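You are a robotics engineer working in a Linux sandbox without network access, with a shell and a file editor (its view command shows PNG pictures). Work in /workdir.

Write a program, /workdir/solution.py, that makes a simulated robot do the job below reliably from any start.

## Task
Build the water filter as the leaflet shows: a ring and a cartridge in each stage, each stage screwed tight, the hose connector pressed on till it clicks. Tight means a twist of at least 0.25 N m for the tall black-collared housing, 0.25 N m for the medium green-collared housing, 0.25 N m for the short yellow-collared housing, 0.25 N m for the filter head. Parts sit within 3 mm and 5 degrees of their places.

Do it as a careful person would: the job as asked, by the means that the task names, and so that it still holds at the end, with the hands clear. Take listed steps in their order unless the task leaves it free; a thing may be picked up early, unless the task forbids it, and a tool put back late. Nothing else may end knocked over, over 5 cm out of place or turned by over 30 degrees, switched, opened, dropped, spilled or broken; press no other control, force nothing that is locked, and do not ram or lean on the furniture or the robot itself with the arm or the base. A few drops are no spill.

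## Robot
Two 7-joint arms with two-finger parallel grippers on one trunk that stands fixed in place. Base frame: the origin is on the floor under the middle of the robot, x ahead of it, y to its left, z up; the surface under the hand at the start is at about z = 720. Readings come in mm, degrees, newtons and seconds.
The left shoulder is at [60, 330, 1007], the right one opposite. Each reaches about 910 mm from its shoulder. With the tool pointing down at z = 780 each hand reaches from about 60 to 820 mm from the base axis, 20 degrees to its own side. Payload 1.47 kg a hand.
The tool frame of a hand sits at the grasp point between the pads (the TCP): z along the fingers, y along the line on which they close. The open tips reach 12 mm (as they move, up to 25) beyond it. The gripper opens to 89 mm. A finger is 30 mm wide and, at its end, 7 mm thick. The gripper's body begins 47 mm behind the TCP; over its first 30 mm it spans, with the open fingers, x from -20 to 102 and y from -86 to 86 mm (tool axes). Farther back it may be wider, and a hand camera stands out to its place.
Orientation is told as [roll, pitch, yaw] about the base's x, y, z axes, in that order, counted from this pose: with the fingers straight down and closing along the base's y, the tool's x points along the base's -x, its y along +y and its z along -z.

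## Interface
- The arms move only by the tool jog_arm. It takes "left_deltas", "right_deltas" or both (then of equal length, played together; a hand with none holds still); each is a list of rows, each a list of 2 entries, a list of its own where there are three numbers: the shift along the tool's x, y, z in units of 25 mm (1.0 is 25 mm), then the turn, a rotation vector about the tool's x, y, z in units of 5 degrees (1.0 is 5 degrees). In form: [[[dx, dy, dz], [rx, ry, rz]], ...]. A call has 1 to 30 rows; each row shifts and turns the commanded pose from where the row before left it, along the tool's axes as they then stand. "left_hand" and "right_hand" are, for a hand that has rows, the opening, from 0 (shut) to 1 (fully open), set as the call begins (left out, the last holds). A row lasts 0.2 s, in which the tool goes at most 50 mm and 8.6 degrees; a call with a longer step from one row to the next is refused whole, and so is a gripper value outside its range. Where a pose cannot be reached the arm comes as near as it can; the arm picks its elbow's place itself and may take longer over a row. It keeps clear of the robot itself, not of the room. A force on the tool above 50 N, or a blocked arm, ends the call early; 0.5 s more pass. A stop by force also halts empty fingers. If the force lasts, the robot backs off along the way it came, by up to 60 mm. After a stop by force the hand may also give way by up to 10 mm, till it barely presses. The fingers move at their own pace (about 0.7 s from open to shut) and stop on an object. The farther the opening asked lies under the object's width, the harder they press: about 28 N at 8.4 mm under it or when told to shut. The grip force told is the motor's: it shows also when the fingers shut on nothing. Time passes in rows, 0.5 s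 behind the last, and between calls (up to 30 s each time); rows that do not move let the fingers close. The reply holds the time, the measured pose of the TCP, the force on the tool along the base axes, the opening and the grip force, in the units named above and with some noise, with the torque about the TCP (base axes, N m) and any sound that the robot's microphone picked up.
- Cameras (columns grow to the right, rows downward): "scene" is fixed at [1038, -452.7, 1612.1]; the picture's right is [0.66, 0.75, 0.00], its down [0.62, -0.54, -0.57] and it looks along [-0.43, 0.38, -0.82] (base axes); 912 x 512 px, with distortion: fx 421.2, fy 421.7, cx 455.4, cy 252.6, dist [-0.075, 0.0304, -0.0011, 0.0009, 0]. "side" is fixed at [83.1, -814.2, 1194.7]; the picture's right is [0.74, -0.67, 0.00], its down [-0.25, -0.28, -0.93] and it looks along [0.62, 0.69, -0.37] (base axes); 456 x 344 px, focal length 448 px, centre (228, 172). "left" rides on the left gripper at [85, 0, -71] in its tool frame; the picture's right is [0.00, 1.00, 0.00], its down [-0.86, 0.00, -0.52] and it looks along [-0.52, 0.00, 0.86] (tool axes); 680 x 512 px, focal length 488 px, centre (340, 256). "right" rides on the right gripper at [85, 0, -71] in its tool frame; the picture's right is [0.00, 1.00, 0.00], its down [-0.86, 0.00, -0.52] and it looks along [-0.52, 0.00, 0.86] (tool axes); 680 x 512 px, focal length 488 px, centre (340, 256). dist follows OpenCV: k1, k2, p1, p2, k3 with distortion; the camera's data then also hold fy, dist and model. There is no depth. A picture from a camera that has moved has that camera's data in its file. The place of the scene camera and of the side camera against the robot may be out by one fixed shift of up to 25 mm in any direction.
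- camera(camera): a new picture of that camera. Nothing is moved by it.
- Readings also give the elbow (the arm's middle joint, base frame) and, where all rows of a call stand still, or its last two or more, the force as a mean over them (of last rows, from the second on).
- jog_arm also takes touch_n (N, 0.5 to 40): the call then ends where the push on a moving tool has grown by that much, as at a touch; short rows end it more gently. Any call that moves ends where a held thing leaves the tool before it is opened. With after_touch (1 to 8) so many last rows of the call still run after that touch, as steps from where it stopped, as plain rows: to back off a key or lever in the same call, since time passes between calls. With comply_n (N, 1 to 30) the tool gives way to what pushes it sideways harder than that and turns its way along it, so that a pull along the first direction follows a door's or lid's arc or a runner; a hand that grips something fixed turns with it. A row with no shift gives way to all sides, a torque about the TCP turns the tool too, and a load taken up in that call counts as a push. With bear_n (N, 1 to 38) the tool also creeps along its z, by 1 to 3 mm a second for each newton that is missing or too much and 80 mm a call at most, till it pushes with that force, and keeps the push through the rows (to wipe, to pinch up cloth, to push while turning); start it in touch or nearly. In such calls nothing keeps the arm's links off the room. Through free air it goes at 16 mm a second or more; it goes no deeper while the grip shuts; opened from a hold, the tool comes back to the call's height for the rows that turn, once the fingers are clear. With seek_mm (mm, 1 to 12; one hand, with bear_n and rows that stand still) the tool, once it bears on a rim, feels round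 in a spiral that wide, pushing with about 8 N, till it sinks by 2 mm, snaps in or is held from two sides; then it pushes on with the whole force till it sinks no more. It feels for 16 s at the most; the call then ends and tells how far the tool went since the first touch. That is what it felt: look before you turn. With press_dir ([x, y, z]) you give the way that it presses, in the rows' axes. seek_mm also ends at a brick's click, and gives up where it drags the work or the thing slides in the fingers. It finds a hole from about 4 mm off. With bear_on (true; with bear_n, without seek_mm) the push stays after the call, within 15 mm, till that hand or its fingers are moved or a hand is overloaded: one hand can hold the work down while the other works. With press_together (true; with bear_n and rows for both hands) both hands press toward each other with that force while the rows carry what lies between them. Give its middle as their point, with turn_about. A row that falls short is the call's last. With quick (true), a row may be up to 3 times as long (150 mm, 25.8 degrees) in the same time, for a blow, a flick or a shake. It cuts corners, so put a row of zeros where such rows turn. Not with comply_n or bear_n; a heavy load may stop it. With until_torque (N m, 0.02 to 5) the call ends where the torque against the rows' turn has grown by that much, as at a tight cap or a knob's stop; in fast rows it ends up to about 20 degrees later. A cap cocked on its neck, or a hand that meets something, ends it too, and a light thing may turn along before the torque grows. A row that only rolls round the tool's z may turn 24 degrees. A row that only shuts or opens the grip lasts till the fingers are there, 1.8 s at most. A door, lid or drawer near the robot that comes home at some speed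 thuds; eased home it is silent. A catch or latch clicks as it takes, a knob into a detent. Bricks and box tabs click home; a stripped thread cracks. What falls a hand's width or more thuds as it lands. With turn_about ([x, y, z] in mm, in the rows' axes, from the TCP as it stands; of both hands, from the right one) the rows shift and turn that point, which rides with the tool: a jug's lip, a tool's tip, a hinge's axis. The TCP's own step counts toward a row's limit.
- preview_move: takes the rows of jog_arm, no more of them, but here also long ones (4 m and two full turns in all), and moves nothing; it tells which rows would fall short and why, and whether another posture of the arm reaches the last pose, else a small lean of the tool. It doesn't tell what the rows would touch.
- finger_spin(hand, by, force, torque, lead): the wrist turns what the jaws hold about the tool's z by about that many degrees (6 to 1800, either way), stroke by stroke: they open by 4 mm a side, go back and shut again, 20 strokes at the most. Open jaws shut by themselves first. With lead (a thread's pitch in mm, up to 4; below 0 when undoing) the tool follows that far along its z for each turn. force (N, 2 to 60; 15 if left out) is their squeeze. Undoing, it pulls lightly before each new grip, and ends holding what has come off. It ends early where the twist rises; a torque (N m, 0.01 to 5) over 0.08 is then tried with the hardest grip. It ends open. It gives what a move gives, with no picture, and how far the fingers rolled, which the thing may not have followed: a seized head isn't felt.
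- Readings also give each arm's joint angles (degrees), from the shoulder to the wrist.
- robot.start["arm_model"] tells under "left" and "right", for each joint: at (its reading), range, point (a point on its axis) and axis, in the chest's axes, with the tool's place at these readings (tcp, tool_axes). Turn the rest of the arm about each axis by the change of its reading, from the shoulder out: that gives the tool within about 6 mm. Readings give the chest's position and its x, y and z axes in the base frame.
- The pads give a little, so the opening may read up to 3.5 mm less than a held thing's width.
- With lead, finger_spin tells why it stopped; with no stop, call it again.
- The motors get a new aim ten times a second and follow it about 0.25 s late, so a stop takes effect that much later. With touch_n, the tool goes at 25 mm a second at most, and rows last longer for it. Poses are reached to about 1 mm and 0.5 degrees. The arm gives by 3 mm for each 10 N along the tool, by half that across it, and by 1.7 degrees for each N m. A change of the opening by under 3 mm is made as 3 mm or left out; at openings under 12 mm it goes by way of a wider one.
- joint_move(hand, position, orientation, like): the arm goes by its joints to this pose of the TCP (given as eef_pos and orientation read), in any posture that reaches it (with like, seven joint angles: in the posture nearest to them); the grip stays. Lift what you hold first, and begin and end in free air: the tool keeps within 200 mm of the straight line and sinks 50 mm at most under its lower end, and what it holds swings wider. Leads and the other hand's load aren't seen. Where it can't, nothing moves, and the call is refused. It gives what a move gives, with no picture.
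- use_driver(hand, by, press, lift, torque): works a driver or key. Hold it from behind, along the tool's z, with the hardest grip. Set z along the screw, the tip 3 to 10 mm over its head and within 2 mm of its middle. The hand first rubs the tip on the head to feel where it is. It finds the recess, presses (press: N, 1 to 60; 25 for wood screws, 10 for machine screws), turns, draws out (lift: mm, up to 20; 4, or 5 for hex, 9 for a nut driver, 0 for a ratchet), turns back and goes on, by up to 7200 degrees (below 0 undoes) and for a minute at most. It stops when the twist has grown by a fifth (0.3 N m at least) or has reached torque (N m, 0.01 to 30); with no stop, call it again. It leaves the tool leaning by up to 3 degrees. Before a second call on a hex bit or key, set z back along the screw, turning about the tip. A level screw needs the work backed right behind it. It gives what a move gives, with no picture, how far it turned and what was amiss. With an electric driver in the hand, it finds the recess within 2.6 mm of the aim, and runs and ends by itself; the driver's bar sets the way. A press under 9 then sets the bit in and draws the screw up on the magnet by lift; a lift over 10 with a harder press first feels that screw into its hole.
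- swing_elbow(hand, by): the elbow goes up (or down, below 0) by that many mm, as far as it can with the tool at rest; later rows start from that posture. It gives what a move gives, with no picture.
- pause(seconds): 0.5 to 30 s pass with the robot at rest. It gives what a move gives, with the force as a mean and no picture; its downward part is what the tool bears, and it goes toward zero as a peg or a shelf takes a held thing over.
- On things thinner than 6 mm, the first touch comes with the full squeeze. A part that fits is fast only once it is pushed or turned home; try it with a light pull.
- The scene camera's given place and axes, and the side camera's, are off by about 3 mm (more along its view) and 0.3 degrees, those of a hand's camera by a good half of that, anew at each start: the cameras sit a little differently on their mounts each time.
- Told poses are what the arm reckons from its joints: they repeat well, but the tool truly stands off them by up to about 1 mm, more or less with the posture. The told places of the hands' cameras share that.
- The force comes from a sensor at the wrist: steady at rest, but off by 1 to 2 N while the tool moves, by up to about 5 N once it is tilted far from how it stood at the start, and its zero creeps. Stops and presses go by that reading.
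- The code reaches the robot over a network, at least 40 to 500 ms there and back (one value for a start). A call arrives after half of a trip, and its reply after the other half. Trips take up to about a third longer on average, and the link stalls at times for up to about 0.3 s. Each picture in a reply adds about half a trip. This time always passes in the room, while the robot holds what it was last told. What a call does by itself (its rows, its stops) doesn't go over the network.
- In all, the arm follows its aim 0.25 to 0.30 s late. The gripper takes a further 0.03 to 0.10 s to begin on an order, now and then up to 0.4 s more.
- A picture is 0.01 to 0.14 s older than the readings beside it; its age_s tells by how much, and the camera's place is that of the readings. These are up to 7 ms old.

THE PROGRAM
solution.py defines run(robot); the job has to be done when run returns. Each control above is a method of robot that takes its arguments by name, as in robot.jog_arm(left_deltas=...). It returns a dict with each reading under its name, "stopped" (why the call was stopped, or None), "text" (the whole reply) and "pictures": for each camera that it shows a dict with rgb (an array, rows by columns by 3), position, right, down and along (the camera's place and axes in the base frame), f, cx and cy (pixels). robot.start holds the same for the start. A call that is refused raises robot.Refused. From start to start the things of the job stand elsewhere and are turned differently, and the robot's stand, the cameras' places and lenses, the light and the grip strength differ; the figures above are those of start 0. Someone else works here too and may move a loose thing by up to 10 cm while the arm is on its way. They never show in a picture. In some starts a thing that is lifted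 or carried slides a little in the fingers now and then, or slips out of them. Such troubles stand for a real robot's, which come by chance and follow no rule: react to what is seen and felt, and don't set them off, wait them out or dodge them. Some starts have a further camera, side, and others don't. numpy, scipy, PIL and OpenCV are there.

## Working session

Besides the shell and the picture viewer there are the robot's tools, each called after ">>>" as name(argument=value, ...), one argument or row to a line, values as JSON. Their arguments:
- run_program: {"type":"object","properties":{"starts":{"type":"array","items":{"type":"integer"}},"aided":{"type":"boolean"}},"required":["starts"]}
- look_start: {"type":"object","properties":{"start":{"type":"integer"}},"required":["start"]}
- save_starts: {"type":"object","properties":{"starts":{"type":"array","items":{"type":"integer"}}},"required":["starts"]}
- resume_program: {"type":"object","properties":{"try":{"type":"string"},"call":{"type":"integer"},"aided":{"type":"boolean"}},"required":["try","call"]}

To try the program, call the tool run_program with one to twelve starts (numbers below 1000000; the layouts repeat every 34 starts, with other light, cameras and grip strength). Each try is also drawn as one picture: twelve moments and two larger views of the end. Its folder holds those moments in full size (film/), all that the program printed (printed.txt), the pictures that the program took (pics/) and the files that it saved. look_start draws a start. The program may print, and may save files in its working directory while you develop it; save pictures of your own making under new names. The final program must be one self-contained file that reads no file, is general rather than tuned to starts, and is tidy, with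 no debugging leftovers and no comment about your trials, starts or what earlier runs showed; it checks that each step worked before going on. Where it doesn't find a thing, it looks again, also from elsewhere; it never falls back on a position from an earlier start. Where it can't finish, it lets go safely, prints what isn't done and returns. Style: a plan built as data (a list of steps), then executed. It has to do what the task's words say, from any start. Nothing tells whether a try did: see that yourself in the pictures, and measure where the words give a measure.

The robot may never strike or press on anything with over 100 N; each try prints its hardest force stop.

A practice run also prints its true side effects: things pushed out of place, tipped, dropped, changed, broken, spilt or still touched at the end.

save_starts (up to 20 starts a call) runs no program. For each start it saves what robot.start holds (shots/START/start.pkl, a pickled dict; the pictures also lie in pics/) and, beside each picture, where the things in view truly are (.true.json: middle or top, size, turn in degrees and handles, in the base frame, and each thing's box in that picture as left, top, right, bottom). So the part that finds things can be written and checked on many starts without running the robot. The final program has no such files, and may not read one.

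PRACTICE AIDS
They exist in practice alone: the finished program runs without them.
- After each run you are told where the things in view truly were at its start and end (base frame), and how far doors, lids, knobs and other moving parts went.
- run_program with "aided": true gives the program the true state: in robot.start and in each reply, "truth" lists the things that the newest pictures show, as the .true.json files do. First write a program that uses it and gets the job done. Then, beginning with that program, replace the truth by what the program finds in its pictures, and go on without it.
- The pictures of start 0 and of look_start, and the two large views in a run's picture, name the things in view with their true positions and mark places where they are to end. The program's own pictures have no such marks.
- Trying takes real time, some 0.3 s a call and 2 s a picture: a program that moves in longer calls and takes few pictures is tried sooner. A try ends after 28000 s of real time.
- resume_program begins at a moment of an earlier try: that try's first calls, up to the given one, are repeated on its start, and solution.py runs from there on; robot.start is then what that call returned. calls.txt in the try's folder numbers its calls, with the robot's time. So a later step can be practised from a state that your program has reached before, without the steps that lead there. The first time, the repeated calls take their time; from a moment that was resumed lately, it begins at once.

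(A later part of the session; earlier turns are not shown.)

>>> run_program(
  starts=[1,3,5,6,7,11,12,14,15,16,21,22],
  aided=true,
)

```text
start 1: the program ran to its end; ended at 1798 s after 1010 calls; force stops 0; side effects: none; picture: runs/019_start1/film.png
truly, at the start (base frame, mm): filter foot middle [626.0, 174.0, 752.0], turned -177.0 degrees; sealing ring middle [557.0, -58.0, 739.0], turned -94.0 degrees; carbon cartridge middle [698.0, 7.0, 753.0], turned -94.0 degrees; sealing ring middle [551.0, -136.0, 739.0], turned -94.0 degrees; zeolite cartridge middle [628.0, 12.0, 749.0], turned -94.0 degrees; sealing ring middle [635.0, -64.0, 739.0], turned -94.0 degrees; felt cartridge middle [558.0, 17.0, 745.0], turned -94.0 degrees; sealing ring middle [629.0, -142.0, 739.0], turned -94.0 degrees; mesh cartridge middle [701.0, -69.0, 739.0], turned -94.0 degrees; tall black-collared housing middle [679.0, 436.0, 757.0], turned -89.0 degrees; medium green-collared housing middle [681.0, 344.0, 753.0], turned -89.0 degrees; short yellow-collared housing middle [605.0, 440.0, 749.0], turned 73.0 degrees; filter head middle [592.0, 351.0, 747.0], turned -169.0 degrees; hose connector middle [697.0, -172.0, 743.0], turned -79.0 degrees; cartridge board middle [623.0, -68.0, 728.0], turned -94.0 degrees; blue t-shirt middle [463.0, -356.0, 765.0], its own corners (two of the hem, then the upper outer ends) [[563.0, -400.0, 722.0], [530.0, -381.0, 721.0], [560.0, -316.0, 750.0], [560.0, -331.0, 724.0]], the middle of its top edge [405.0, -334.0, 798.0], 12% lying open
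truly, at the end (base frame, mm): filter foot middle [403.0, 71.0, 752.0], turned 166.0 degrees; sealing ring middle [403.0, 72.0, 774.0], turned -116.0 degrees; carbon cartridge middle [404.0, 72.0, 801.0], turned -36.0 degrees; sealing ring middle [402.0, 71.0, 831.0], turned -84.0 degrees; zeolite cartridge middle [403.0, 71.0, 854.0], turned -68.0 degrees; sealing ring middle [403.0, 71.0, 881.0], turned -35.0 degrees; felt cartridge middle [404.0, 71.0, 900.0], turned -138.0 degrees; sealing ring middle [403.0, 71.0, 922.0], turned 81.0 degrees; mesh cartridge middle [403.0, 72.0, 935.0], turned -101.0 degrees; tall black-collared housing middle [403.0, 71.0, 809.0], turned 45.0 degrees; medium green-collared housing middle [403.0, 71.0, 862.0], turned -153.0 degrees; short yellow-collared housing middle [403.0, 71.0, 908.0], turned 47.0 degrees; filter head middle [403.0, 71.0, 947.0], turned 132.0 degrees; hose connector middle [404.0, 72.0, 976.0], turned -122.0 degrees; blue t-shirt middle [463.0, -356.0, 765.0], its own corners (two of the hem, then the upper outer ends) [[563.0, -400.0, 722.0], [530.0, -381.0, 721.0], [560.0, -316.0, 750.0], [560.0, -331.0, 724.0]], the middle of its top edge [405.0, -334.0, 798.0], 12% lying open; green housing tray middle [628.0, 389.0, 728.0], turned -89.0 degrees

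start 3: the program ran to its end; ended at 1488 s after 814 calls; force stops 0; side effects: none; picture: runs/019_start3/film.png
truly, at the start (base frame, mm): filter foot middle [640.0, 119.0, 752.0], turned -99.0 degrees; sealing ring middle [554.0, -91.0, 739.0], turned -92.0 degrees; carbon cartridge middle [693.0, -21.0, 753.0], turned -92.0 degrees; sealing ring middle [551.0, -169.0, 739.0], turned -92.0 degrees; zeolite cartridge middle [623.0, -19.0, 749.0], turned -92.0 degrees; sealing ring middle [632.0, -94.0, 739.0], turned -92.0 degrees; felt cartridge middle [553.0, -16.0, 745.0], turned -92.0 degrees; sealing ring middle [629.0, -172.0, 739.0], turned -92.0 degrees; mesh cartridge middle [713.0, -124.0, 739.0], turned -60.0 degrees; tall black-collared housing middle [671.0, 376.0, 757.0], turned -88.0 degrees; medium green-collared housing middle [660.0, 263.0, 753.0], turned 165.0 degrees; short yellow-collared housing middle [556.0, 354.0, 749.0], turned -15.0 degrees; filter head middle [570.0, 280.0, 747.0], turned -88.0 degrees; hose connector middle [777.0, -253.0, 734.0], turned 156.0 degrees; green housing tray middle [620.0, 328.0, 728.0], turned -88.0 degrees; cartridge board middle [620.0, -99.0, 728.0], turned -92.0 degrees
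truly, at the end (base frame, mm): filter foot middle [400.0, 71.0, 752.0], turned -120.0 degrees; sealing ring middle [401.0, 72.0, 774.0], turned -109.0 degrees; carbon cartridge middle [400.0, 72.0, 801.0], turned 9.0 degrees; sealing ring middle [399.0, 72.0, 831.0], turned -92.0 degrees; zeolite cartridge middle [399.0, 72.0, 854.0], turned -91.0 degrees; sealing ring middle [399.0, 71.0, 881.0], turned -87.0 degrees; felt cartridge middle [772.0, 132.0, 736.0], turned 56.0 degrees; sealing ring middle [629.0, -172.0, 739.0], turned -92.0 degrees; mesh cartridge middle [400.0, 71.0, 894.0], turned -10.0 degrees; tall black-collared housing middle [400.0, 71.0, 809.0], turned -114.0 degrees; medium green-collared housing middle [400.0, 71.0, 862.0], turned 146.0 degrees; short yellow-collared housing middle [555.0, 354.0, 749.0], turned -15.0 degrees; filter head middle [563.0, 279.0, 747.0], turned -86.0 degrees; hose connector middle [777.0, -253.0, 734.0], turned 156.0 degrees; blue t-shirt middle [463.0, -406.0, 765.0], its own corners (two of the hem, then the upper outer ends) [[563.0, -450.0, 722.0], [530.0, -431.0, 721.0], [560.0, -366.0, 750.0], [560.0, -381.0, 724.0]], the middle of its top edge [405.0, -384.0, 798.0], 12% lying open; green housing tray middle [620.0, 328.0, 728.0], turned -88.0 degrees

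start 5: the program ran to its end; ended at 1925 s after 890 calls; force stops 0; side effects: none; picture: runs/019_start5/film.png
truly, at the start (base frame, mm): filter foot middle [656.0, 168.0, 752.0], turned -79.0 degrees; sealing ring middle [564.0, -50.0, 739.0], turned -90.0 degrees; carbon cartridge middle [700.0, 25.0, 753.0], turned -90.0 degrees; sealing ring middle [564.0, -128.0, 739.0], turned -90.0 degrees; zeolite cartridge middle [630.0, 25.0, 749.0], turned -90.0 degrees; sealing ring middle [642.0, -50.0, 739.0], turned -90.0 degrees; felt cartridge middle [560.0, 25.0, 745.0], turned -90.0 degrees; sealing ring middle [642.0, -128.0, 739.0], turned -90.0 degrees; mesh cartridge middle [732.0, -180.0, 735.0], turned 149.0 degrees; tall black-collared housing middle [692.0, 439.0, 751.0], turned 6.0 degrees; medium green-collared housing middle [685.0, 330.0, 753.0], turned 99.0 degrees; short yellow-collared housing middle [571.0, 431.0, 749.0], turned -91.0 degrees; filter head middle [587.0, 320.0, 747.0], turned -57.0 degrees; hose connector middle [732.0, -122.0, 743.0], turned 116.0 degrees; green housing tray middle [622.0, 384.0, 728.0], turned -91.0 degrees; cartridge board middle [630.0, -55.0, 728.0], turned -90.0 degrees
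truly, at the end (base frame, mm): filter foot middle [410.0, 69.0, 752.0], turned -104.0 degrees; sealing ring middle [409.0, 68.0, 774.0], turned -118.0 degrees; carbon cartridge middle [410.0, 69.0, 801.0], turned -137.0 degrees; sealing ring middle [410.0, 68.0, 831.0], turned -34.0 degrees; zeolite cartridge middle [410.0, 69.0, 854.0], turned -161.0 degrees; sealing ring middle [410.0, 69.0, 881.0], turned -32.0 degrees; felt cartridge middle [410.0, 68.0, 900.0], turned -96.0 degrees; sealing ring middle [410.0, 69.0, 922.0], turned -27.0 degrees; mesh cartridge middle [410.0, 68.0, 935.0], turned 162.0 degrees; tall black-collared housing middle [410.0, 69.0, 809.0], turned 47.0 degrees; medium green-collared housing middle [410.0, 69.0, 862.0], turned 34.0 degrees; short yellow-collared housing middle [410.0, 69.0, 908.0], turned -122.0 degrees; filter head middle [410.0, 69.0, 947.0], turned -116.0 degrees; hose connector middle [410.0, 69.0, 976.0], turned -3.0 degrees; blue t-shirt middle [463.0, -356.0, 765.0], its own corners (two of the hem, then the upper outer ends) [[563.0, -400.0, 722.0], [530.0, -381.0, 721.0], [560.0, -316.0, 750.0], [560.0, -331.0, 724.0]], the middle of its top edge [405.0, -334.0, 798.0], 12% lying open; green housing tray middle [622.0, 384.0, 728.0], turned -91.0 degrees

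start 6: the program ran to its end; ended at 1564 s after 784 calls; force stops 0; side effects: none; picture: runs/019_start6/film.png
truly, at the start (base frame, mm): filter foot middle [653.0, -44.0, 752.0], turned -92.0 degrees; sealing ring middle [564.0, -250.0, 739.0], turned -90.0 degrees; carbon cartridge middle [691.0, -168.0, 753.0], turned 158.0 degrees; sealing ring middle [564.0, -328.0, 739.0], turned -90.0 degrees; zeolite cartridge middle [630.0, -175.0, 749.0], turned -90.0 degrees; sealing ring middle [642.0, -250.0, 739.0], turned -90.0 degrees; felt cartridge middle [560.0, -175.0, 745.0], turned -90.0 degrees; sealing ring middle [642.0, -328.0, 739.0], turned -90.0 degrees; mesh cartridge middle [703.0, -278.0, 739.0], turned 8.0 degrees; tall black-collared housing middle [667.0, 222.0, 757.0], turned -86.0 degrees; medium green-collared housing middle [674.0, 130.0, 753.0], turned -86.0 degrees; short yellow-collared housing middle [595.0, 184.0, 749.0], turned 9.0 degrees; filter head middle [547.0, 99.0, 747.0], turned -56.0 degrees; hose connector middle [708.0, -328.0, 752.0], turned -90.0 degrees; cartridge board middle [630.0, -255.0, 728.0], turned -90.0 degrees; blue t-shirt middle [464.0, -556.0, 765.0], its own corners (two of the hem, then the upper outer ends) [[563.0, -600.0, 722.0], [530.0, -581.0, 721.0], [560.0, -516.0, 750.0], [561.0, -531.0, 724.0]], the middle of its top edge [405.0, -534.0, 798.0], 12% lying open
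truly, at the end (base frame, mm): filter foot middle [397.0, -22.0, 752.0], turned -94.0 degrees; sealing ring middle [398.0, -22.0, 774.0], turned -32.0 degrees; carbon cartridge middle [397.0, -23.0, 801.0], turned -160.0 degrees; sealing ring middle [398.0, -22.0, 831.0], turned -34.0 degrees; zeolite cartridge middle [397.0, -22.0, 854.0], turned -110.0 degrees; sealing ring middle [522.0, -146.0, 728.0], turned -5.0 degrees; felt cartridge middle [560.0, -175.0, 745.0], turned -90.0 degrees; sealing ring middle [642.0, -328.0, 739.0], turned -90.0 degrees; mesh cartridge middle [703.0, -278.0, 739.0], turned 8.0 degrees; tall black-collared housing middle [397.0, -22.0, 809.0], turned 137.0 degrees; medium green-collared housing middle [397.0, -22.0, 862.0], turned -154.0 degrees; short yellow-collared housing middle [595.0, 184.0, 749.0], turned 9.0 degrees; filter head middle [547.0, 99.0, 747.0], turned -56.0 degrees; hose connector middle [708.0, -328.0, 752.0], turned -90.0 degrees; blue t-shirt middle [464.0, -556.0, 765.0], its own corners (two of the hem, then the upper outer ends) [[563.0, -600.0, 722.0], [530.0, -581.0, 721.0], [560.0, -516.0, 750.0], [561.0, -531.0, 724.0]], the middle of its top edge [405.0, -534.0, 798.0], 12% lying open; cartridge board middle [630.0, -255.0, 728.0], turned -90.0 degrees

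start 7: the program ran to its end; ended at 1924 s after 929 calls; force stops 0; side effects: none; picture: runs/019_start7/film.png
truly, at the start (base frame, mm): filter foot middle [691.0, 107.0, 752.0], turned -98.0 degrees; sealing ring middle [614.0, -100.0, 739.0], turned -90.0 degrees; carbon cartridge middle [750.0, -25.0, 753.0], turned -90.0 degrees; sealing ring middle [614.0, -178.0, 739.0], turned -90.0 degrees; zeolite cartridge middle [676.0, -7.0, 749.0], turned 73.0 degrees; sealing ring middle [692.0, -100.0, 739.0], turned -90.0 degrees; felt cartridge middle [610.0, -25.0, 745.0], turned -90.0 degrees; sealing ring middle [692.0, -178.0, 739.0], turned -90.0 degrees; mesh cartridge middle [784.0, -151.0, 739.0], turned 81.0 degrees; tall black-collared housing middle [716.0, 370.0, 757.0], turned -89.0 degrees; medium green-collared housing middle [717.0, 278.0, 753.0], turned -89.0 degrees; short yellow-collared housing middle [612.0, 369.0, 749.0], turned -89.0 degrees; filter head middle [613.0, 277.0, 747.0], turned -89.0 degrees; hose connector middle [758.0, -206.0, 743.0], turned 105.0 degrees; green housing tray middle [664.0, 323.0, 728.0], turned -89.0 degrees; cartridge board middle [680.0, -105.0, 728.0], turned -90.0 degrees
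truly, at the end (base frame, mm): filter foot middle [457.0, 69.0, 752.0], turned -119.0 degrees; sealing ring middle [457.0, 69.0, 774.0], turned -125.0 degrees; carbon cartridge middle [457.0, 68.0, 801.0], turned 15.0 degrees; sealing ring middle [457.0, 69.0, 831.0], turned -34.0 degrees; zeolite cartridge middle [457.0, 69.0, 854.0], turned 95.0 degrees; sealing ring middle [457.0, 70.0, 881.0], turned -33.0 degrees; felt cartridge middle [457.0, 70.0, 900.0], turned -23.0 degrees; sealing ring middle [457.0, 70.0, 922.0], turned -25.0 degrees; mesh cartridge middle [457.0, 70.0, 935.0], turned -47.0 degrees; tall black-collared housing middle [457.0, 69.0, 809.0], turned -145.0 degrees; medium green-collared housing middle [457.0, 69.0, 862.0], turned -107.0 degrees; short yellow-collared housing middle [457.0, 69.0, 908.0], turned -104.0 degrees; filter head middle [353.0, -254.0, 740.0], turned 127.0 degrees; hose connector middle [760.0, -204.0, 743.0], turned 45.0 degrees; blue t-shirt middle [514.0, -406.0, 765.0], its own corners (two of the hem, then the upper outer ends) [[613.0, -450.0, 722.0], [580.0, -431.0, 721.0], [610.0, -366.0, 750.0], [611.0, -381.0, 724.0]], the middle of its top edge [455.0, -384.0, 798.0], 12% lying open; green housing tray middle [664.0, 323.0, 728.0], turned -89.0 degrees

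start 11: the program ran to its end; ended at 1528 s after 861 calls; force stops 0; side effects: none; picture: runs/019_start11/film.png
truly, at the start (base frame, mm): filter foot middle [692.0, 18.0, 752.0], turned 160.0 degrees; sealing ring middle [611.0, -220.0, 739.0], turned -90.0 degrees; carbon cartridge middle [747.0, -144.0, 753.0], turned -90.0 degrees; sealing ring middle [612.0, -298.0, 739.0], turned -90.0 degrees; zeolite cartridge middle [668.0, -149.0, 749.0], turned -32.0 degrees; sealing ring middle [689.0, -219.0, 739.0], turned -90.0 degrees; felt cartridge middle [607.0, -145.0, 745.0], turned -90.0 degrees; sealing ring middle [690.0, -297.0, 739.0], turned -90.0 degrees; mesh cartridge middle [755.0, -219.0, 739.0], turned -90.0 degrees; tall black-collared housing middle [713.0, 283.0, 752.0], turned -53.0 degrees; medium green-collared housing middle [727.0, 195.0, 753.0], turned -6.0 degrees; short yellow-collared housing middle [611.0, 262.0, 749.0], turned 18.0 degrees; filter head middle [628.0, 184.0, 747.0], turned -90.0 degrees; hose connector middle [779.0, -292.0, 743.0], turned -155.0 degrees; blue t-shirt middle [513.0, -506.0, 765.0], its own corners (two of the hem, then the upper outer ends) [[613.0, -550.0, 722.0], [580.0, -531.0, 721.0], [610.0, -466.0, 750.0], [610.0, -481.0, 724.0]], the middle of its top edge [455.0, -484.0, 798.0], 12% lying open; green housing tray middle [680.0, 230.0, 728.0], turned -90.0 degrees
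truly, at the end (base frame, mm): filter foot middle [457.0, 18.0, 752.0], turned 143.0 degrees; sealing ring middle [457.0, 17.0, 774.0], turned -94.0 degrees; carbon cartridge middle [457.0, 17.0, 801.0], turned -49.0 degrees; sealing ring middle [456.0, 18.0, 831.0], turned 76.0 degrees; zeolite cartridge middle [456.0, 18.0, 854.0], turned -5.0 degrees; sealing ring middle [456.0, 17.0, 881.0], turned -35.0 degrees; felt cartridge middle [456.0, 17.0, 900.0], turned 112.0 degrees; sealing ring middle [584.0, -111.0, 729.0], turned -15.0 degrees; mesh cartridge middle [755.0, -219.0, 739.0], turned -89.0 degrees; tall black-collared housing middle [457.0, 18.0, 809.0], turned -111.0 degrees; medium green-collared housing middle [457.0, 18.0, 862.0], turned -67.0 degrees; short yellow-collared housing middle [457.0, 18.0, 908.0], turned 7.0 degrees; filter head middle [628.0, 184.0, 747.0], turned -90.0 degrees; hose connector middle [778.0, -289.0, 743.0], turned 116.0 degrees; blue t-shirt middle [513.0, -506.0, 765.0], its own corners (two of the hem, then the upper outer ends) [[613.0, -550.0, 722.0], [580.0, -531.0, 721.0], [610.0, -466.0, 750.0], [610.0, -481.0, 724.0]], the middle of its top edge [455.0, -484.0, 798.0], 12% lying open

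start 12: the program ran to its end; ended at 1905 s after 1074 calls; force stops 0; side effects: none; picture: runs/019_start12/film.png
truly, at the start (base frame, mm): filter foot middle [641.0, 119.0, 752.0], turned 12.0 degrees; sealing ring middle [564.0, -96.0, 739.0], turned -88.0 degrees; carbon cartridge middle [697.0, -17.0, 753.0], turned -88.0 degrees; sealing ring middle [566.0, -174.0, 739.0], turned -88.0 degrees; zeolite cartridge middle [609.0, -27.0, 749.0], turned -29.0 degrees; sealing ring middle [642.0, -94.0, 739.0], turned -88.0 degrees; felt cartridge middle [553.0, -7.0, 745.0], turned 109.0 degrees; sealing ring middle [644.0, -172.0, 739.0], turned -88.0 degrees; mesh cartridge middle [748.0, -94.0, 736.0], turned 5.0 degrees; tall black-collared housing middle [683.0, 380.0, 757.0], turned -92.0 degrees; medium green-collared housing middle [678.0, 265.0, 753.0], turned 58.0 degrees; short yellow-collared housing middle [597.0, 394.0, 749.0], turned -45.0 degrees; filter head middle [576.0, 292.0, 747.0], turned -92.0 degrees; hose connector middle [715.0, -213.0, 743.0], turned -70.0 degrees; green housing tray middle [629.0, 336.0, 728.0], turned -92.0 degrees; blue t-shirt middle [464.0, -406.0, 765.0], its own corners (two of the hem, then the upper outer ends) [[563.0, -450.0, 722.0], [530.0, -431.0, 721.0], [560.0, -366.0, 750.0], [561.0, -381.0, 724.0]], the middle of its top edge [405.0, -384.0, 798.0], 12% lying open
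truly, at the end (base frame, mm): filter foot middle [399.0, 69.0, 752.0], turned -15.0 degrees; sealing ring middle [399.0, 70.0, 774.0], turned -96.0 degrees; carbon cartridge middle [398.0, 69.0, 801.0], turned -70.0 degrees; sealing ring middle [398.0, 69.0, 831.0], turned -35.0 degrees; zeolite cartridge middle [398.0, 69.0, 854.0], turned -33.0 degrees; sealing ring middle [399.0, 69.0, 881.0], turned -39.0 degrees; felt cartridge middle [398.0, 69.0, 900.0], turned -150.0 degrees; sealing ring middle [399.0, 69.0, 922.0], turned 52.0 degrees; mesh cartridge middle [399.0, 70.0, 935.0], turned 160.0 degrees; tall black-collared housing middle [399.0, 69.0, 809.0], turned -153.0 degrees; medium green-collared housing middle [399.0, 69.0, 862.0], turned -8.0 degrees; short yellow-collared housing middle [399.0, 69.0, 908.0], turned -111.0 degrees; filter head middle [399.0, 69.0, 947.0], turned 11.0 degrees; hose connector middle [399.0, 69.0, 976.0], turned -13.0 degrees; blue t-shirt middle [464.0, -406.0, 765.0], its own corners (two of the hem, then the upper outer ends) [[563.0, -450.0, 722.0], [530.0, -431.0, 721.0], [560.0, -366.0, 750.0], [561.0, -381.0, 724.0]], the middle of its top edge [405.0, -384.0, 798.0], 12% lying open; green housing tray middle [629.0, 336.0, 728.0], turned -92.0 degrees

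start 14: the program ran to its end; ended at 1711 s after 871 calls; force stops 0; side effects: none; picture: runs/019_start14/film.png
truly, at the start (base frame, mm): filter foot middle [688.0, 60.0, 752.0], turned -96.0 degrees; sealing ring middle [614.0, -150.0, 739.0], turned -90.0 degrees; carbon cartridge middle [750.0, -75.0, 753.0], turned -90.0 degrees; sealing ring middle [614.0, -228.0, 739.0], turned -90.0 degrees; zeolite cartridge middle [680.0, -75.0, 749.0], turned -90.0 degrees; sealing ring middle [692.0, -150.0, 739.0], turned -90.0 degrees; felt cartridge middle [610.0, -75.0, 745.0], turned -90.0 degrees; sealing ring middle [692.0, -228.0, 739.0], turned -90.0 degrees; mesh cartridge middle [761.0, -174.0, 739.0], turned -156.0 degrees; tall black-collared housing middle [725.0, 318.0, 751.0], turned -151.0 degrees; medium green-collared housing middle [713.0, 230.0, 753.0], turned -86.0 degrees; short yellow-collared housing middle [630.0, 311.0, 749.0], turned 169.0 degrees; filter head middle [608.0, 202.0, 747.0], turned 26.0 degrees; hose connector middle [767.0, -259.0, 743.0], turned -176.0 degrees; blue t-shirt middle [513.0, -456.0, 765.0], its own corners (two of the hem, then the upper outer ends) [[613.0, -500.0, 722.0], [580.0, -481.0, 721.0], [610.0, -416.0, 750.0], [610.0, -431.0, 724.0]], the middle of its top edge [455.0, -434.0, 798.0], 12% lying open; green housing tray middle [658.0, 272.0, 728.0], turned -86.0 degrees
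truly, at the end (base frame, mm): filter foot middle [457.0, 61.0, 752.0], turned -117.0 degrees; sealing ring middle [457.0, 62.0, 774.0], turned -106.0 degrees; carbon cartridge middle [456.0, 62.0, 801.0], turned -16.0 degrees; sealing ring middle [456.0, 61.0, 831.0], turned 160.0 degrees; zeolite cartridge middle [456.0, 61.0, 854.0], turned -38.0 degrees; sealing ring middle [457.0, 61.0, 881.0], turned -37.0 degrees; felt cartridge middle [456.0, 61.0, 900.0], turned -90.0 degrees; sealing ring middle [457.0, 62.0, 922.0], turned -43.0 degrees; mesh cartridge middle [456.0, 61.0, 935.0], turned -136.0 degrees; tall black-collared housing middle [457.0, 61.0, 809.0], turned -123.0 degrees; medium green-collared housing middle [457.0, 61.0, 862.0], turned -145.0 degrees; short yellow-collared housing middle [457.0, 61.0, 908.0], turned 108.0 degrees; filter head middle [457.0, 61.0, 947.0], turned -28.0 degrees; hose connector middle [456.0, 61.0, 976.0], turned 6.0 degrees; blue t-shirt middle [513.0, -456.0, 765.0], its own corners (two of the hem, then the upper outer ends) [[613.0, -500.0, 722.0], [580.0, -481.0, 721.0], [610.0, -416.0, 750.0], [610.0, -431.0, 724.0]], the middle of its top edge [455.0, -434.0, 798.0], 12% lying open; green housing tray middle [658.0, 272.0, 728.0], turned -86.0 degrees

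start 15: the program ran to its end; ended at 1795 s after 1051 calls; force stops 0; side effects: none; picture: runs/019_start15/film.png
truly, at the start (base frame, mm): filter foot middle [699.0, 53.0, 752.0], turned -92.0 degrees; sealing ring middle [614.0, -150.0, 739.0], turned -90.0 degrees; carbon cartridge middle [750.0, -75.0, 753.0], turned -90.0 degrees; sealing ring middle [614.0, -228.0, 739.0], turned -90.0 degrees; zeolite cartridge middle [680.0, -75.0, 749.0], turned -90.0 degrees; sealing ring middle [692.0, -150.0, 739.0], turned -90.0 degrees; felt cartridge middle [610.0, -75.0, 745.0], turned -90.0 degrees; sealing ring middle [692.0, -228.0, 739.0], turned -90.0 degrees; mesh cartridge middle [797.0, -158.0, 736.0], turned 141.0 degrees; tall black-collared housing middle [725.0, 331.0, 757.0], turned -89.0 degrees; medium green-collared housing middle [721.0, 228.0, 753.0], turned -172.0 degrees; short yellow-collared housing middle [621.0, 330.0, 749.0], turned -89.0 degrees; filter head middle [622.0, 238.0, 747.0], turned -89.0 degrees; hose connector middle [753.0, -212.0, 743.0], turned -71.0 degrees; cartridge board middle [680.0, -155.0, 728.0], turned -90.0 degrees; green housing tray middle [674.0, 284.0, 728.0], turned -89.0 degrees
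truly, at the end (base frame, mm): filter foot middle [462.0, 53.0, 752.0], turned -98.0 degrees; sealing ring middle [462.0, 54.0, 922.0], turned -144.0 degrees; carbon cartridge middle [462.0, 54.0, 801.0], turned -76.0 degrees; sealing ring middle [462.0, 54.0, 774.0], turned -92.0 degrees; zeolite cartridge middle [463.0, 53.0, 854.0], turned -91.0 degrees; sealing ring middle [462.0, 53.0, 831.0], turned -37.0 degrees; felt cartridge middle [462.0, 54.0, 900.0], turned -9.0 degrees; sealing ring middle [462.0, 54.0, 881.0], turned -39.0 degrees; mesh cartridge middle [462.0, 53.0, 935.0], turned -34.0 degrees; tall black-collared housing middle [462.0, 53.0, 809.0], turned -156.0 degrees; medium green-collared housing middle [462.0, 53.0, 862.0], turned 125.0 degrees; short yellow-collared housing middle [462.0, 53.0, 908.0], turned -53.0 degrees; filter head middle [462.0, 53.0, 947.0], turned -147.0 degrees; hose connector middle [463.0, 53.0, 976.0], turned -25.0 degrees; blue t-shirt middle [514.0, -456.0, 765.0], its own corners (two of the hem, then the upper outer ends) [[613.0, -500.0, 722.0], [580.0, -481.0, 721.0], [610.0, -416.0, 750.0], [611.0, -431.0, 724.0]], the middle of its top edge [455.0, -434.0, 798.0], 12% lying open; green housing tray middle [677.0, 284.0, 728.0], turned -90.0 degrees

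start 16: the program ran to its end; ended at 1291 s after 723 calls; force stops 0; side effects: none; picture: runs/019_start16/film.png
truly, at the start (base frame, mm): filter foot middle [612.0, 9.0, 752.0], turned -93.0 degrees; sealing ring middle [568.0, -209.0, 739.0], turned -91.0 degrees; carbon cartridge middle [699.0, -142.0, 753.0], turned 15.0 degrees; sealing ring middle [567.0, -287.0, 739.0], turned -91.0 degrees; zeolite cartridge middle [646.0, -149.0, 749.0], turned 19.0 degrees; sealing ring middle [646.0, -210.0, 739.0], turned -91.0 degrees; felt cartridge middle [566.0, -134.0, 745.0], turned -91.0 degrees; sealing ring middle [645.0, -288.0, 739.0], turned -91.0 degrees; mesh cartridge middle [750.0, -218.0, 736.0], turned -82.0 degrees; tall black-collared housing middle [682.0, 276.0, 757.0], turned -90.0 degrees; medium green-collared housing middle [682.0, 184.0, 753.0], turned -90.0 degrees; short yellow-collared housing middle [563.0, 294.0, 749.0], turned 80.0 degrees; filter head middle [556.0, 189.0, 747.0], turned 153.0 degrees; hose connector middle [711.0, -290.0, 752.0], turned -91.0 degrees; green housing tray middle [630.0, 230.0, 728.0], turned -90.0 degrees; paint brush middle [769.0, 428.0, 726.0], turned -28.0 degrees
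truly, at the end (base frame, mm): filter foot middle [408.0, 10.0, 752.0], turned -114.0 degrees; sealing ring middle [384.0, -28.0, 755.0], turned 35.0 degrees; carbon cartridge middle [407.0, 11.0, 801.0], turned 19.0 degrees; sealing ring middle [408.0, 11.0, 774.0], turned -119.0 degrees; zeolite cartridge middle [408.0, 11.0, 854.0], turned 20.0 degrees; sealing ring middle [408.0, 11.0, 831.0], turned -36.0 degrees; felt cartridge middle [408.0, 11.0, 900.0], turned -89.0 degrees; sealing ring middle [408.0, 10.0, 881.0], turned -34.0 degrees; mesh cartridge middle [750.0, -218.0, 736.0], turned -82.0 degrees; tall black-collared housing middle [408.0, 10.0, 809.0], turned -171.0 degrees; medium green-collared housing middle [408.0, 10.0, 862.0], turned -157.0 degrees; short yellow-collared housing middle [408.0, 10.0, 908.0], turned 6.0 degrees; filter head middle [556.0, 189.0, 747.0], turned 153.0 degrees; hose connector middle [710.0, -290.0, 752.0], turned -91.0 degrees; blue t-shirt middle [463.0, -506.0, 765.0], its own corners (two of the hem, then the upper outer ends) [[563.0, -550.0, 722.0], [530.0, -531.0, 721.0], [560.0, -466.0, 750.0], [560.0, -481.0, 724.0]], the middle of its top edge [405.0, -484.0, 798.0], 12% lying open; green housing tray middle [630.0, 230.0, 728.0], turned -90.0 degrees

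start 21: the program ran to its end; ended at 1536 s after 679 calls; force stops 0; side effects: none; picture: runs/019_start21/film.png
truly, at the start (base frame, mm): filter foot middle [685.0, -31.0, 752.0], turned 157.0 degrees; sealing ring middle [614.0, -250.0, 739.0], turned -90.0 degrees; carbon cartridge middle [750.0, -175.0, 753.0], turned -90.0 degrees; sealing ring middle [614.0, -328.0, 739.0], turned -90.0 degrees; zeolite cartridge middle [705.0, -191.0, 749.0], turned 0.0 degrees; sealing ring middle [692.0, -250.0, 739.0], turned -90.0 degrees; felt cartridge middle [610.0, -175.0, 745.0], turned -90.0 degrees; sealing ring middle [692.0, -328.0, 739.0], turned -90.0 degrees; mesh cartridge middle [758.0, -250.0, 739.0], turned -90.0 degrees; tall black-collared housing middle [728.0, 188.0, 752.0], turned -100.0 degrees; medium green-collared housing middle [707.0, 127.0, 753.0], turned -176.0 degrees; short yellow-collared housing middle [628.0, 226.0, 749.0], turned -90.0 degrees; filter head middle [611.0, 118.0, 747.0], turned -38.0 degrees; hose connector middle [787.0, -311.0, 743.0], turned 69.0 degrees; green housing tray middle [680.0, 180.0, 728.0], turned -90.0 degrees; cartridge board middle [680.0, -255.0, 728.0], turned -90.0 degrees
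truly, at the end (base frame, mm): filter foot middle [459.0, -21.0, 752.0], turned 155.0 degrees; sealing ring middle [459.0, -20.0, 774.0], turned -41.0 degrees; carbon cartridge middle [459.0, -20.0, 801.0], turned -104.0 degrees; sealing ring middle [459.0, -20.0, 831.0], turned -38.0 degrees; zeolite cartridge middle [459.0, -21.0, 854.0], turned -3.0 degrees; sealing ring middle [459.0, -20.0, 881.0], turned -96.0 degrees; felt cartridge middle [815.0, -134.0, 736.0], turned 88.0 degrees; sealing ring middle [692.0, -328.0, 739.0], turned -90.0 degrees; mesh cartridge middle [758.0, -250.0, 739.0], turned -90.0 degrees; tall black-collared housing middle [459.0, -21.0, 809.0], turned 169.0 degrees; medium green-collared housing middle [459.0, -21.0, 862.0], turned -88.0 degrees; short yellow-collared housing middle [628.0, 226.0, 749.0], turned -90.0 degrees; filter head middle [611.0, 118.0, 747.0], turned -38.0 degrees; hose connector middle [785.0, -310.0, 743.0], turned 159.0 degrees; blue t-shirt middle [513.0, -556.0, 765.0], its own corners (two of the hem, then the upper outer ends) [[613.0, -600.0, 722.0], [580.0, -581.0, 721.0], [610.0, -516.0, 750.0], [610.0, -531.0, 724.0]], the middle of its top edge [455.0, -534.0, 798.0], 12% lying open

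start 22: the program ran to its end; ended at 1569 s after 849 calls; force stops 0; side effects: none; picture: runs/019_start22/film.png
truly, at the start (base frame, mm): filter foot middle [632.0, -19.0, 752.0], turned -9.0 degrees; sealing ring middle [566.0, -259.0, 739.0], turned -93.0 degrees; carbon cartridge middle [685.0, -204.0, 753.0], turned 5.0 degrees; sealing ring middle [562.0, -336.0, 739.0], turned -93.0 degrees; zeolite cartridge middle [636.0, -187.0, 749.0], turned -93.0 degrees; sealing ring middle [644.0, -263.0, 739.0], turned -93.0 degrees; felt cartridge middle [562.0, -175.0, 745.0], turned 43.0 degrees; sealing ring middle [640.0, -341.0, 739.0], turned -93.0 degrees; mesh cartridge middle [710.0, -266.0, 739.0], turned -93.0 degrees; tall black-collared housing middle [682.0, 226.0, 757.0], turned -90.0 degrees; medium green-collared housing middle [682.0, 134.0, 753.0], turned -90.0 degrees; short yellow-collared housing middle [603.0, 212.0, 749.0], turned 101.0 degrees; filter head middle [595.0, 120.0, 747.0], turned 15.0 degrees; hose connector middle [732.0, -358.0, 743.0], turned 21.0 degrees; green housing tray middle [630.0, 180.0, 728.0], turned -90.0 degrees; cartridge board middle [632.0, -267.0, 728.0], turned -93.0 degrees
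truly, at the end (base frame, mm): filter foot middle [410.0, -21.0, 752.0], turned -10.0 degrees; sealing ring middle [475.0, -37.0, 736.0], turned -80.0 degrees; carbon cartridge middle [410.0, -21.0, 801.0], turned 5.0 degrees; sealing ring middle [411.0, -20.0, 774.0], turned -87.0 degrees; zeolite cartridge middle [410.0, -20.0, 854.0], turned -98.0 degrees; sealing ring middle [410.0, -21.0, 831.0], turned -44.0 degrees; felt cartridge middle [410.0, -20.0, 900.0], turned -69.0 degrees; sealing ring middle [410.0, -20.0, 881.0], turned -61.0 degrees; mesh cartridge middle [710.0, -266.0, 739.0], turned -93.0 degrees; tall black-collared housing middle [410.0, -21.0, 809.0], turned -159.0 degrees; medium green-collared housing middle [410.0, -21.0, 862.0], turned -162.0 degrees; short yellow-collared housing middle [410.0, -21.0, 908.0], turned 73.0 degrees; filter head middle [595.0, 120.0, 747.0], turned 15.0 degrees; hose connector middle [731.0, -355.0, 743.0], turned 110.0 degrees; blue t-shirt middle [463.0, -556.0, 765.0], its own corners (two of the hem, then the upper outer ends) [[563.0, -600.0, 722.0], [530.0, -581.0, 721.0], [560.0, -516.0, 750.0], [560.0, -531.0, 724.0]], the middle of its top edge [405.0, -534.0, 798.0], 12% lying open; cartridge board middle [632.0, -267.0, 728.0], turned -93.0 degrees
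```

```bash
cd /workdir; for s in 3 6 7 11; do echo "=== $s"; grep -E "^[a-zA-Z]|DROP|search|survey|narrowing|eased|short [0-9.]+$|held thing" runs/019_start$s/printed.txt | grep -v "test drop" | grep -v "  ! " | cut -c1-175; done
```

```text
=== 3
  17   43 survey 14 of 14 conn [ 776 -255  729] t90 s0.40 err[-0.7 -1.6 -5.1] T90
 106  213   DROP carbon cartridge [522.  35. 826.] tower [400.  71. 785.]
 114  224   search carb [560  73 736] t93 s0.82 err[-1.1 -1.7  0.1] T90
 132  256   search carb [650 108 736] t92 s0.90 err[ 0.3 -0.9 -0.1] T90
 221  402   DROP tall housing [594. 281. 873.] tower [401.  71. 825.]
 229  414   search tall [616 318 751] t90 s0.64 err[ 0.7 -0.2  0.2] T91
lay ring: the right arm was stopped: stopped in row 6 (right hand): the held thing left the tool; the commanded pose is now the measured one
 388  696   search ring [ 545 -177  740] t0 s0.87 err[-1.1 -0.3  0.7] T0
 459  808   DROP medium housing [405.  42. 919.] tower [399.  71. 874.]
 467  819   search medi [ 456 -101  749] t91 s0.70 err[ 0.3 -0.3  1.3] T90
 650 1131   DROP felt cartridge [467.  45. 924.] tower [400.  71. 892.]
 658 1142   search felt [517 -86 739] t58 s0.26 err[-254.9 -217.7    3. ] T90
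 686 1201 survey 6 of 6 conn [ 777 -254  734] t91 s0.48 err[-0.4 -1.   0.1] T90 felt [ 509 -175  755] t64 s0.33 err[-262.8 -306.8   19.3] T90
 697 1256   search felt [515 -91 745] t61 s0.24 err[-256.6 -222.7    8.5] T90
 723 1301 survey 6 of 6 conn [ 778 -254  732] t89 s0.41 err[ 0.8 -1.1 -2. ] T90 felt [ 713 -126  733] t1 s0.45 err[ -59.4 -257.9   -2.7] T90 mesh [855 269 744] t121 s0.38 err[
put felt cartridge: the felt cartridge is not to be seen in the fingers
put felt cartridge: the felt cartridge is not to be seen in the fingers
put felt cartridge: the felt cartridge does not sit in its place
put felt cartridge: the felt cartridge does not sit in its place
Not done: put felt cartridge, put short housing, screw short housing, lay ring, put mesh cartridge, put head, screw head, press connector
=== 6
  17   45 survey 14 of 14
 107  222   DROP carbon cartridge [ 621. -132.  824.] tower [398. -21. 785.]
 115  234   search carb [621 -86 736] t90 s0.67 err[ 0.5 -0.3 -0.4] T90
 184  355   DROP tall housing [429. -18. 873.] tower [398. -22. 825.]
 192  367   search
 220  427 survey 11 of 11 tall [671  37 748] t90 s0.74 err[ 1.  -0.2  0.4] T90
 383  761   search zeol [ 685 -202  749] t1 s0.97 err[0.9 0.4 0.1] T0
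 399  786   DROP zeolite cartridge [ 553. -113.  878.] tower [398. -21. 842.]
 407  798   search zeol [590 -84 737] t88 s0.42 err[0.6 0.6 0.9] T90
put zeolite cartridge: the right arm was stopped: stopped in row 9 (right hand): the held thing left the tool; the commanded pose is now the measured one
 428  839   search
 454  888 survey 9 of 9 zeol [494 -17 737] t89 s0.49 err[ 0.3 -0.3  0.7] T90
put zeolite cartridge: the left arm fell short of [ 364. -190.  777.]
while recovering: the left arm fell short of [ 364. -190.  777.]
 527 1070 survey 9 of 9 zeol [ 402 -227  737] t94 s0.35 err[ 0.8 -0.7  1.1] T90
 711 1435   DROP ring [ 510. -112.  911.] tower [399. -22. 892.]
 719 1447   search ring [ 519 -134  728] t11 s1.13 err[-0.  -0.3  1.1] T11
 731 1466   short 2.5
lay ring: the fingers met something on their way to the ring
lay ring: the fingers did not close on the ring
lay ring: the fingers did not close on the ring
lay ring: the fingers did not close on the ring
Not done: lay ring, put felt cartridge, put short housing, screw short housing, lay ring, put mesh cartridge, put head, screw head, press connector
=== 7
  17   47 survey 14 of 14 conn [ 758 -207  741] t90 s0.60 err[ 0.3 -0.5 -1.8] T90 ring [ 694 -102  733] t1 s0.56 err[ 2.5 -2.3 -5.6] T0
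  81  199   DROP ring [575. -51. 803.] tower [458.  70. 785.]
  89  212   search ring [574 -49 732] t0 s0.87 err[-0.9  0.1  0.7] T0
 299  627   DROP zeolite cartridge [558.  35. 878.] tower [456.  69. 842.]
 307  640   search zeol [559  36 739] t2 s0.90 err[-0.1  0.7 -0.9] T0
 469  964   DROP felt cartridge [547.  22. 923.] tower [456.  70. 892.]
 477  977   search felt [598  99 735] t1 s0.77 err[ 0.2  1.3 -0.6] T180
 663 1352   DROP mesh cartridge [497.  43. 959.] tower [456.  70. 934.]
 671 1365   search
 697 1420 survey 3 of 3 conn [ 759 -202  745] t90 s0.61 err[-0.8  1.7  1.8] T90 mesh [ 658 -110  739] t4 s0.37 err[-3.9 -0.2 -5.7] T90
 708 1462   search mesh [ 613 -181  730] t70 s0.45 err[-49.3 -71.  -14.7] T90
 716 1485   search mesh [ 609 -174  741] t64 s0.45 err[-52.7 -64.3  -3.6] T90
 724 1507   search mesh [ 610 -175  741] t61 s0.44 err[-52.2 -64.8  -3.7] T90
 732 1528   search mesh [ 609 -183  743] t63 s0.43 err[-53.4 -73.4  -2.1] T90
put mesh cartridge: the fingers can't be brought to the mesh cartridge
 742 1552   search mesh [ 662 -108  746] t85 s0.41 err[-0.1  1.7  1.3] T90
 834 1733   DROP head [467.  50. 985.] tower [456.  70. 946.]
 842 1747   search
 870 1810 survey 2 of 2 head [ 346 -258  758] t2 s0.50 err[-6.5 -4.3 17.5] T132 conn [ 760 -202  744] t91 s0.68 err[-0.2  1.8  0.7] T90
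 878 1833   search head [ 342 -256  758] t26 s0.49 err[-10.5  -2.4  18. ] T132
 886 1848   search head [ 342 -256  758] t27 s0.50 err[-10.9  -2.2  18.4] T132
 894 1861   search head [ 343 -256  757] t27 s0.52 err[-10.2  -2.   17.4] T132
 902 1875   search head [ 347 -256  749] t26 s0.54 err[-5.6 -2.2  8.6] T132
put head: the fingers can't be brought to the head
 912 1894   search head [ 348 -257  749] t34 s0.54 err[-5.2 -3.2  8.8] T132
put head: the right arm fell short of [ 271. -296.  836.]
put head: the right arm fell short of [ 271. -296.  836.]
put head: the right arm fell short of [ 271. -296.  836.]
Not done: put head, screw head, press connector
=== 11
  17   46 survey 14 of 14 tall [714 282 750] t89 s0.63 err[ 0.6 -0.6 -2.2] T90 conn [ 778 -292  744] t92 s0.57 err[-0.8 -0.   0.9] T90
  81  195   DROP ring [538. -80. 804.] tower [457.  18. 785.]
  89  206   search ring [537 -74 721] t0 s1.14 err[ 0.2 -0.1 -0.5] T0
 320  596   DROP ring [ 551. -156.  860.] tower [457.  18. 842.]
 328  606   search ring [ 604 -291  738] t16 s0.44 err[-2.4  1.  -0.9] T0
 372  673   DROP zeolite cartridge [584. -74. 878.] tower [457.  18. 842.]
 380  684   search zeol [558 -24 737] t82 s0.24 err[-7.2 -1.1  0.5] T90
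 407  730 survey 9 of 9 conn [ 779 -289  744] t92 s0.58 err[1.  0.1 0.6] T90 zeol [565 -23 736] t91 s0.37 err[ 0.5 -0.2 -0. ] T90
 623 1129   DROP felt cartridge [ 575. -100.  924.] tower [457.  18. 892.]
 631 1139   search felt [525  19 750] t90 s0.56 err[ 0.1  0.4 -0.1] T90
 794 1420   DROP ring [ 593. -145.  952.] tower [457.  18. 934.]
 802 1430   search ring [ 582 -108  728] t15 s0.99 err[-0.1 -0.2  0.1] T14
lay ring: the fingers did not close on the ring
lay ring: the fingers did not close on the ring
 842 1496   short 4.0
lay ring: the fingers met something on their way to the ring
lay ring: the fingers did not close on the ring
Not done: lay ring, put mesh cartridge, put head, screw head, press connector
```

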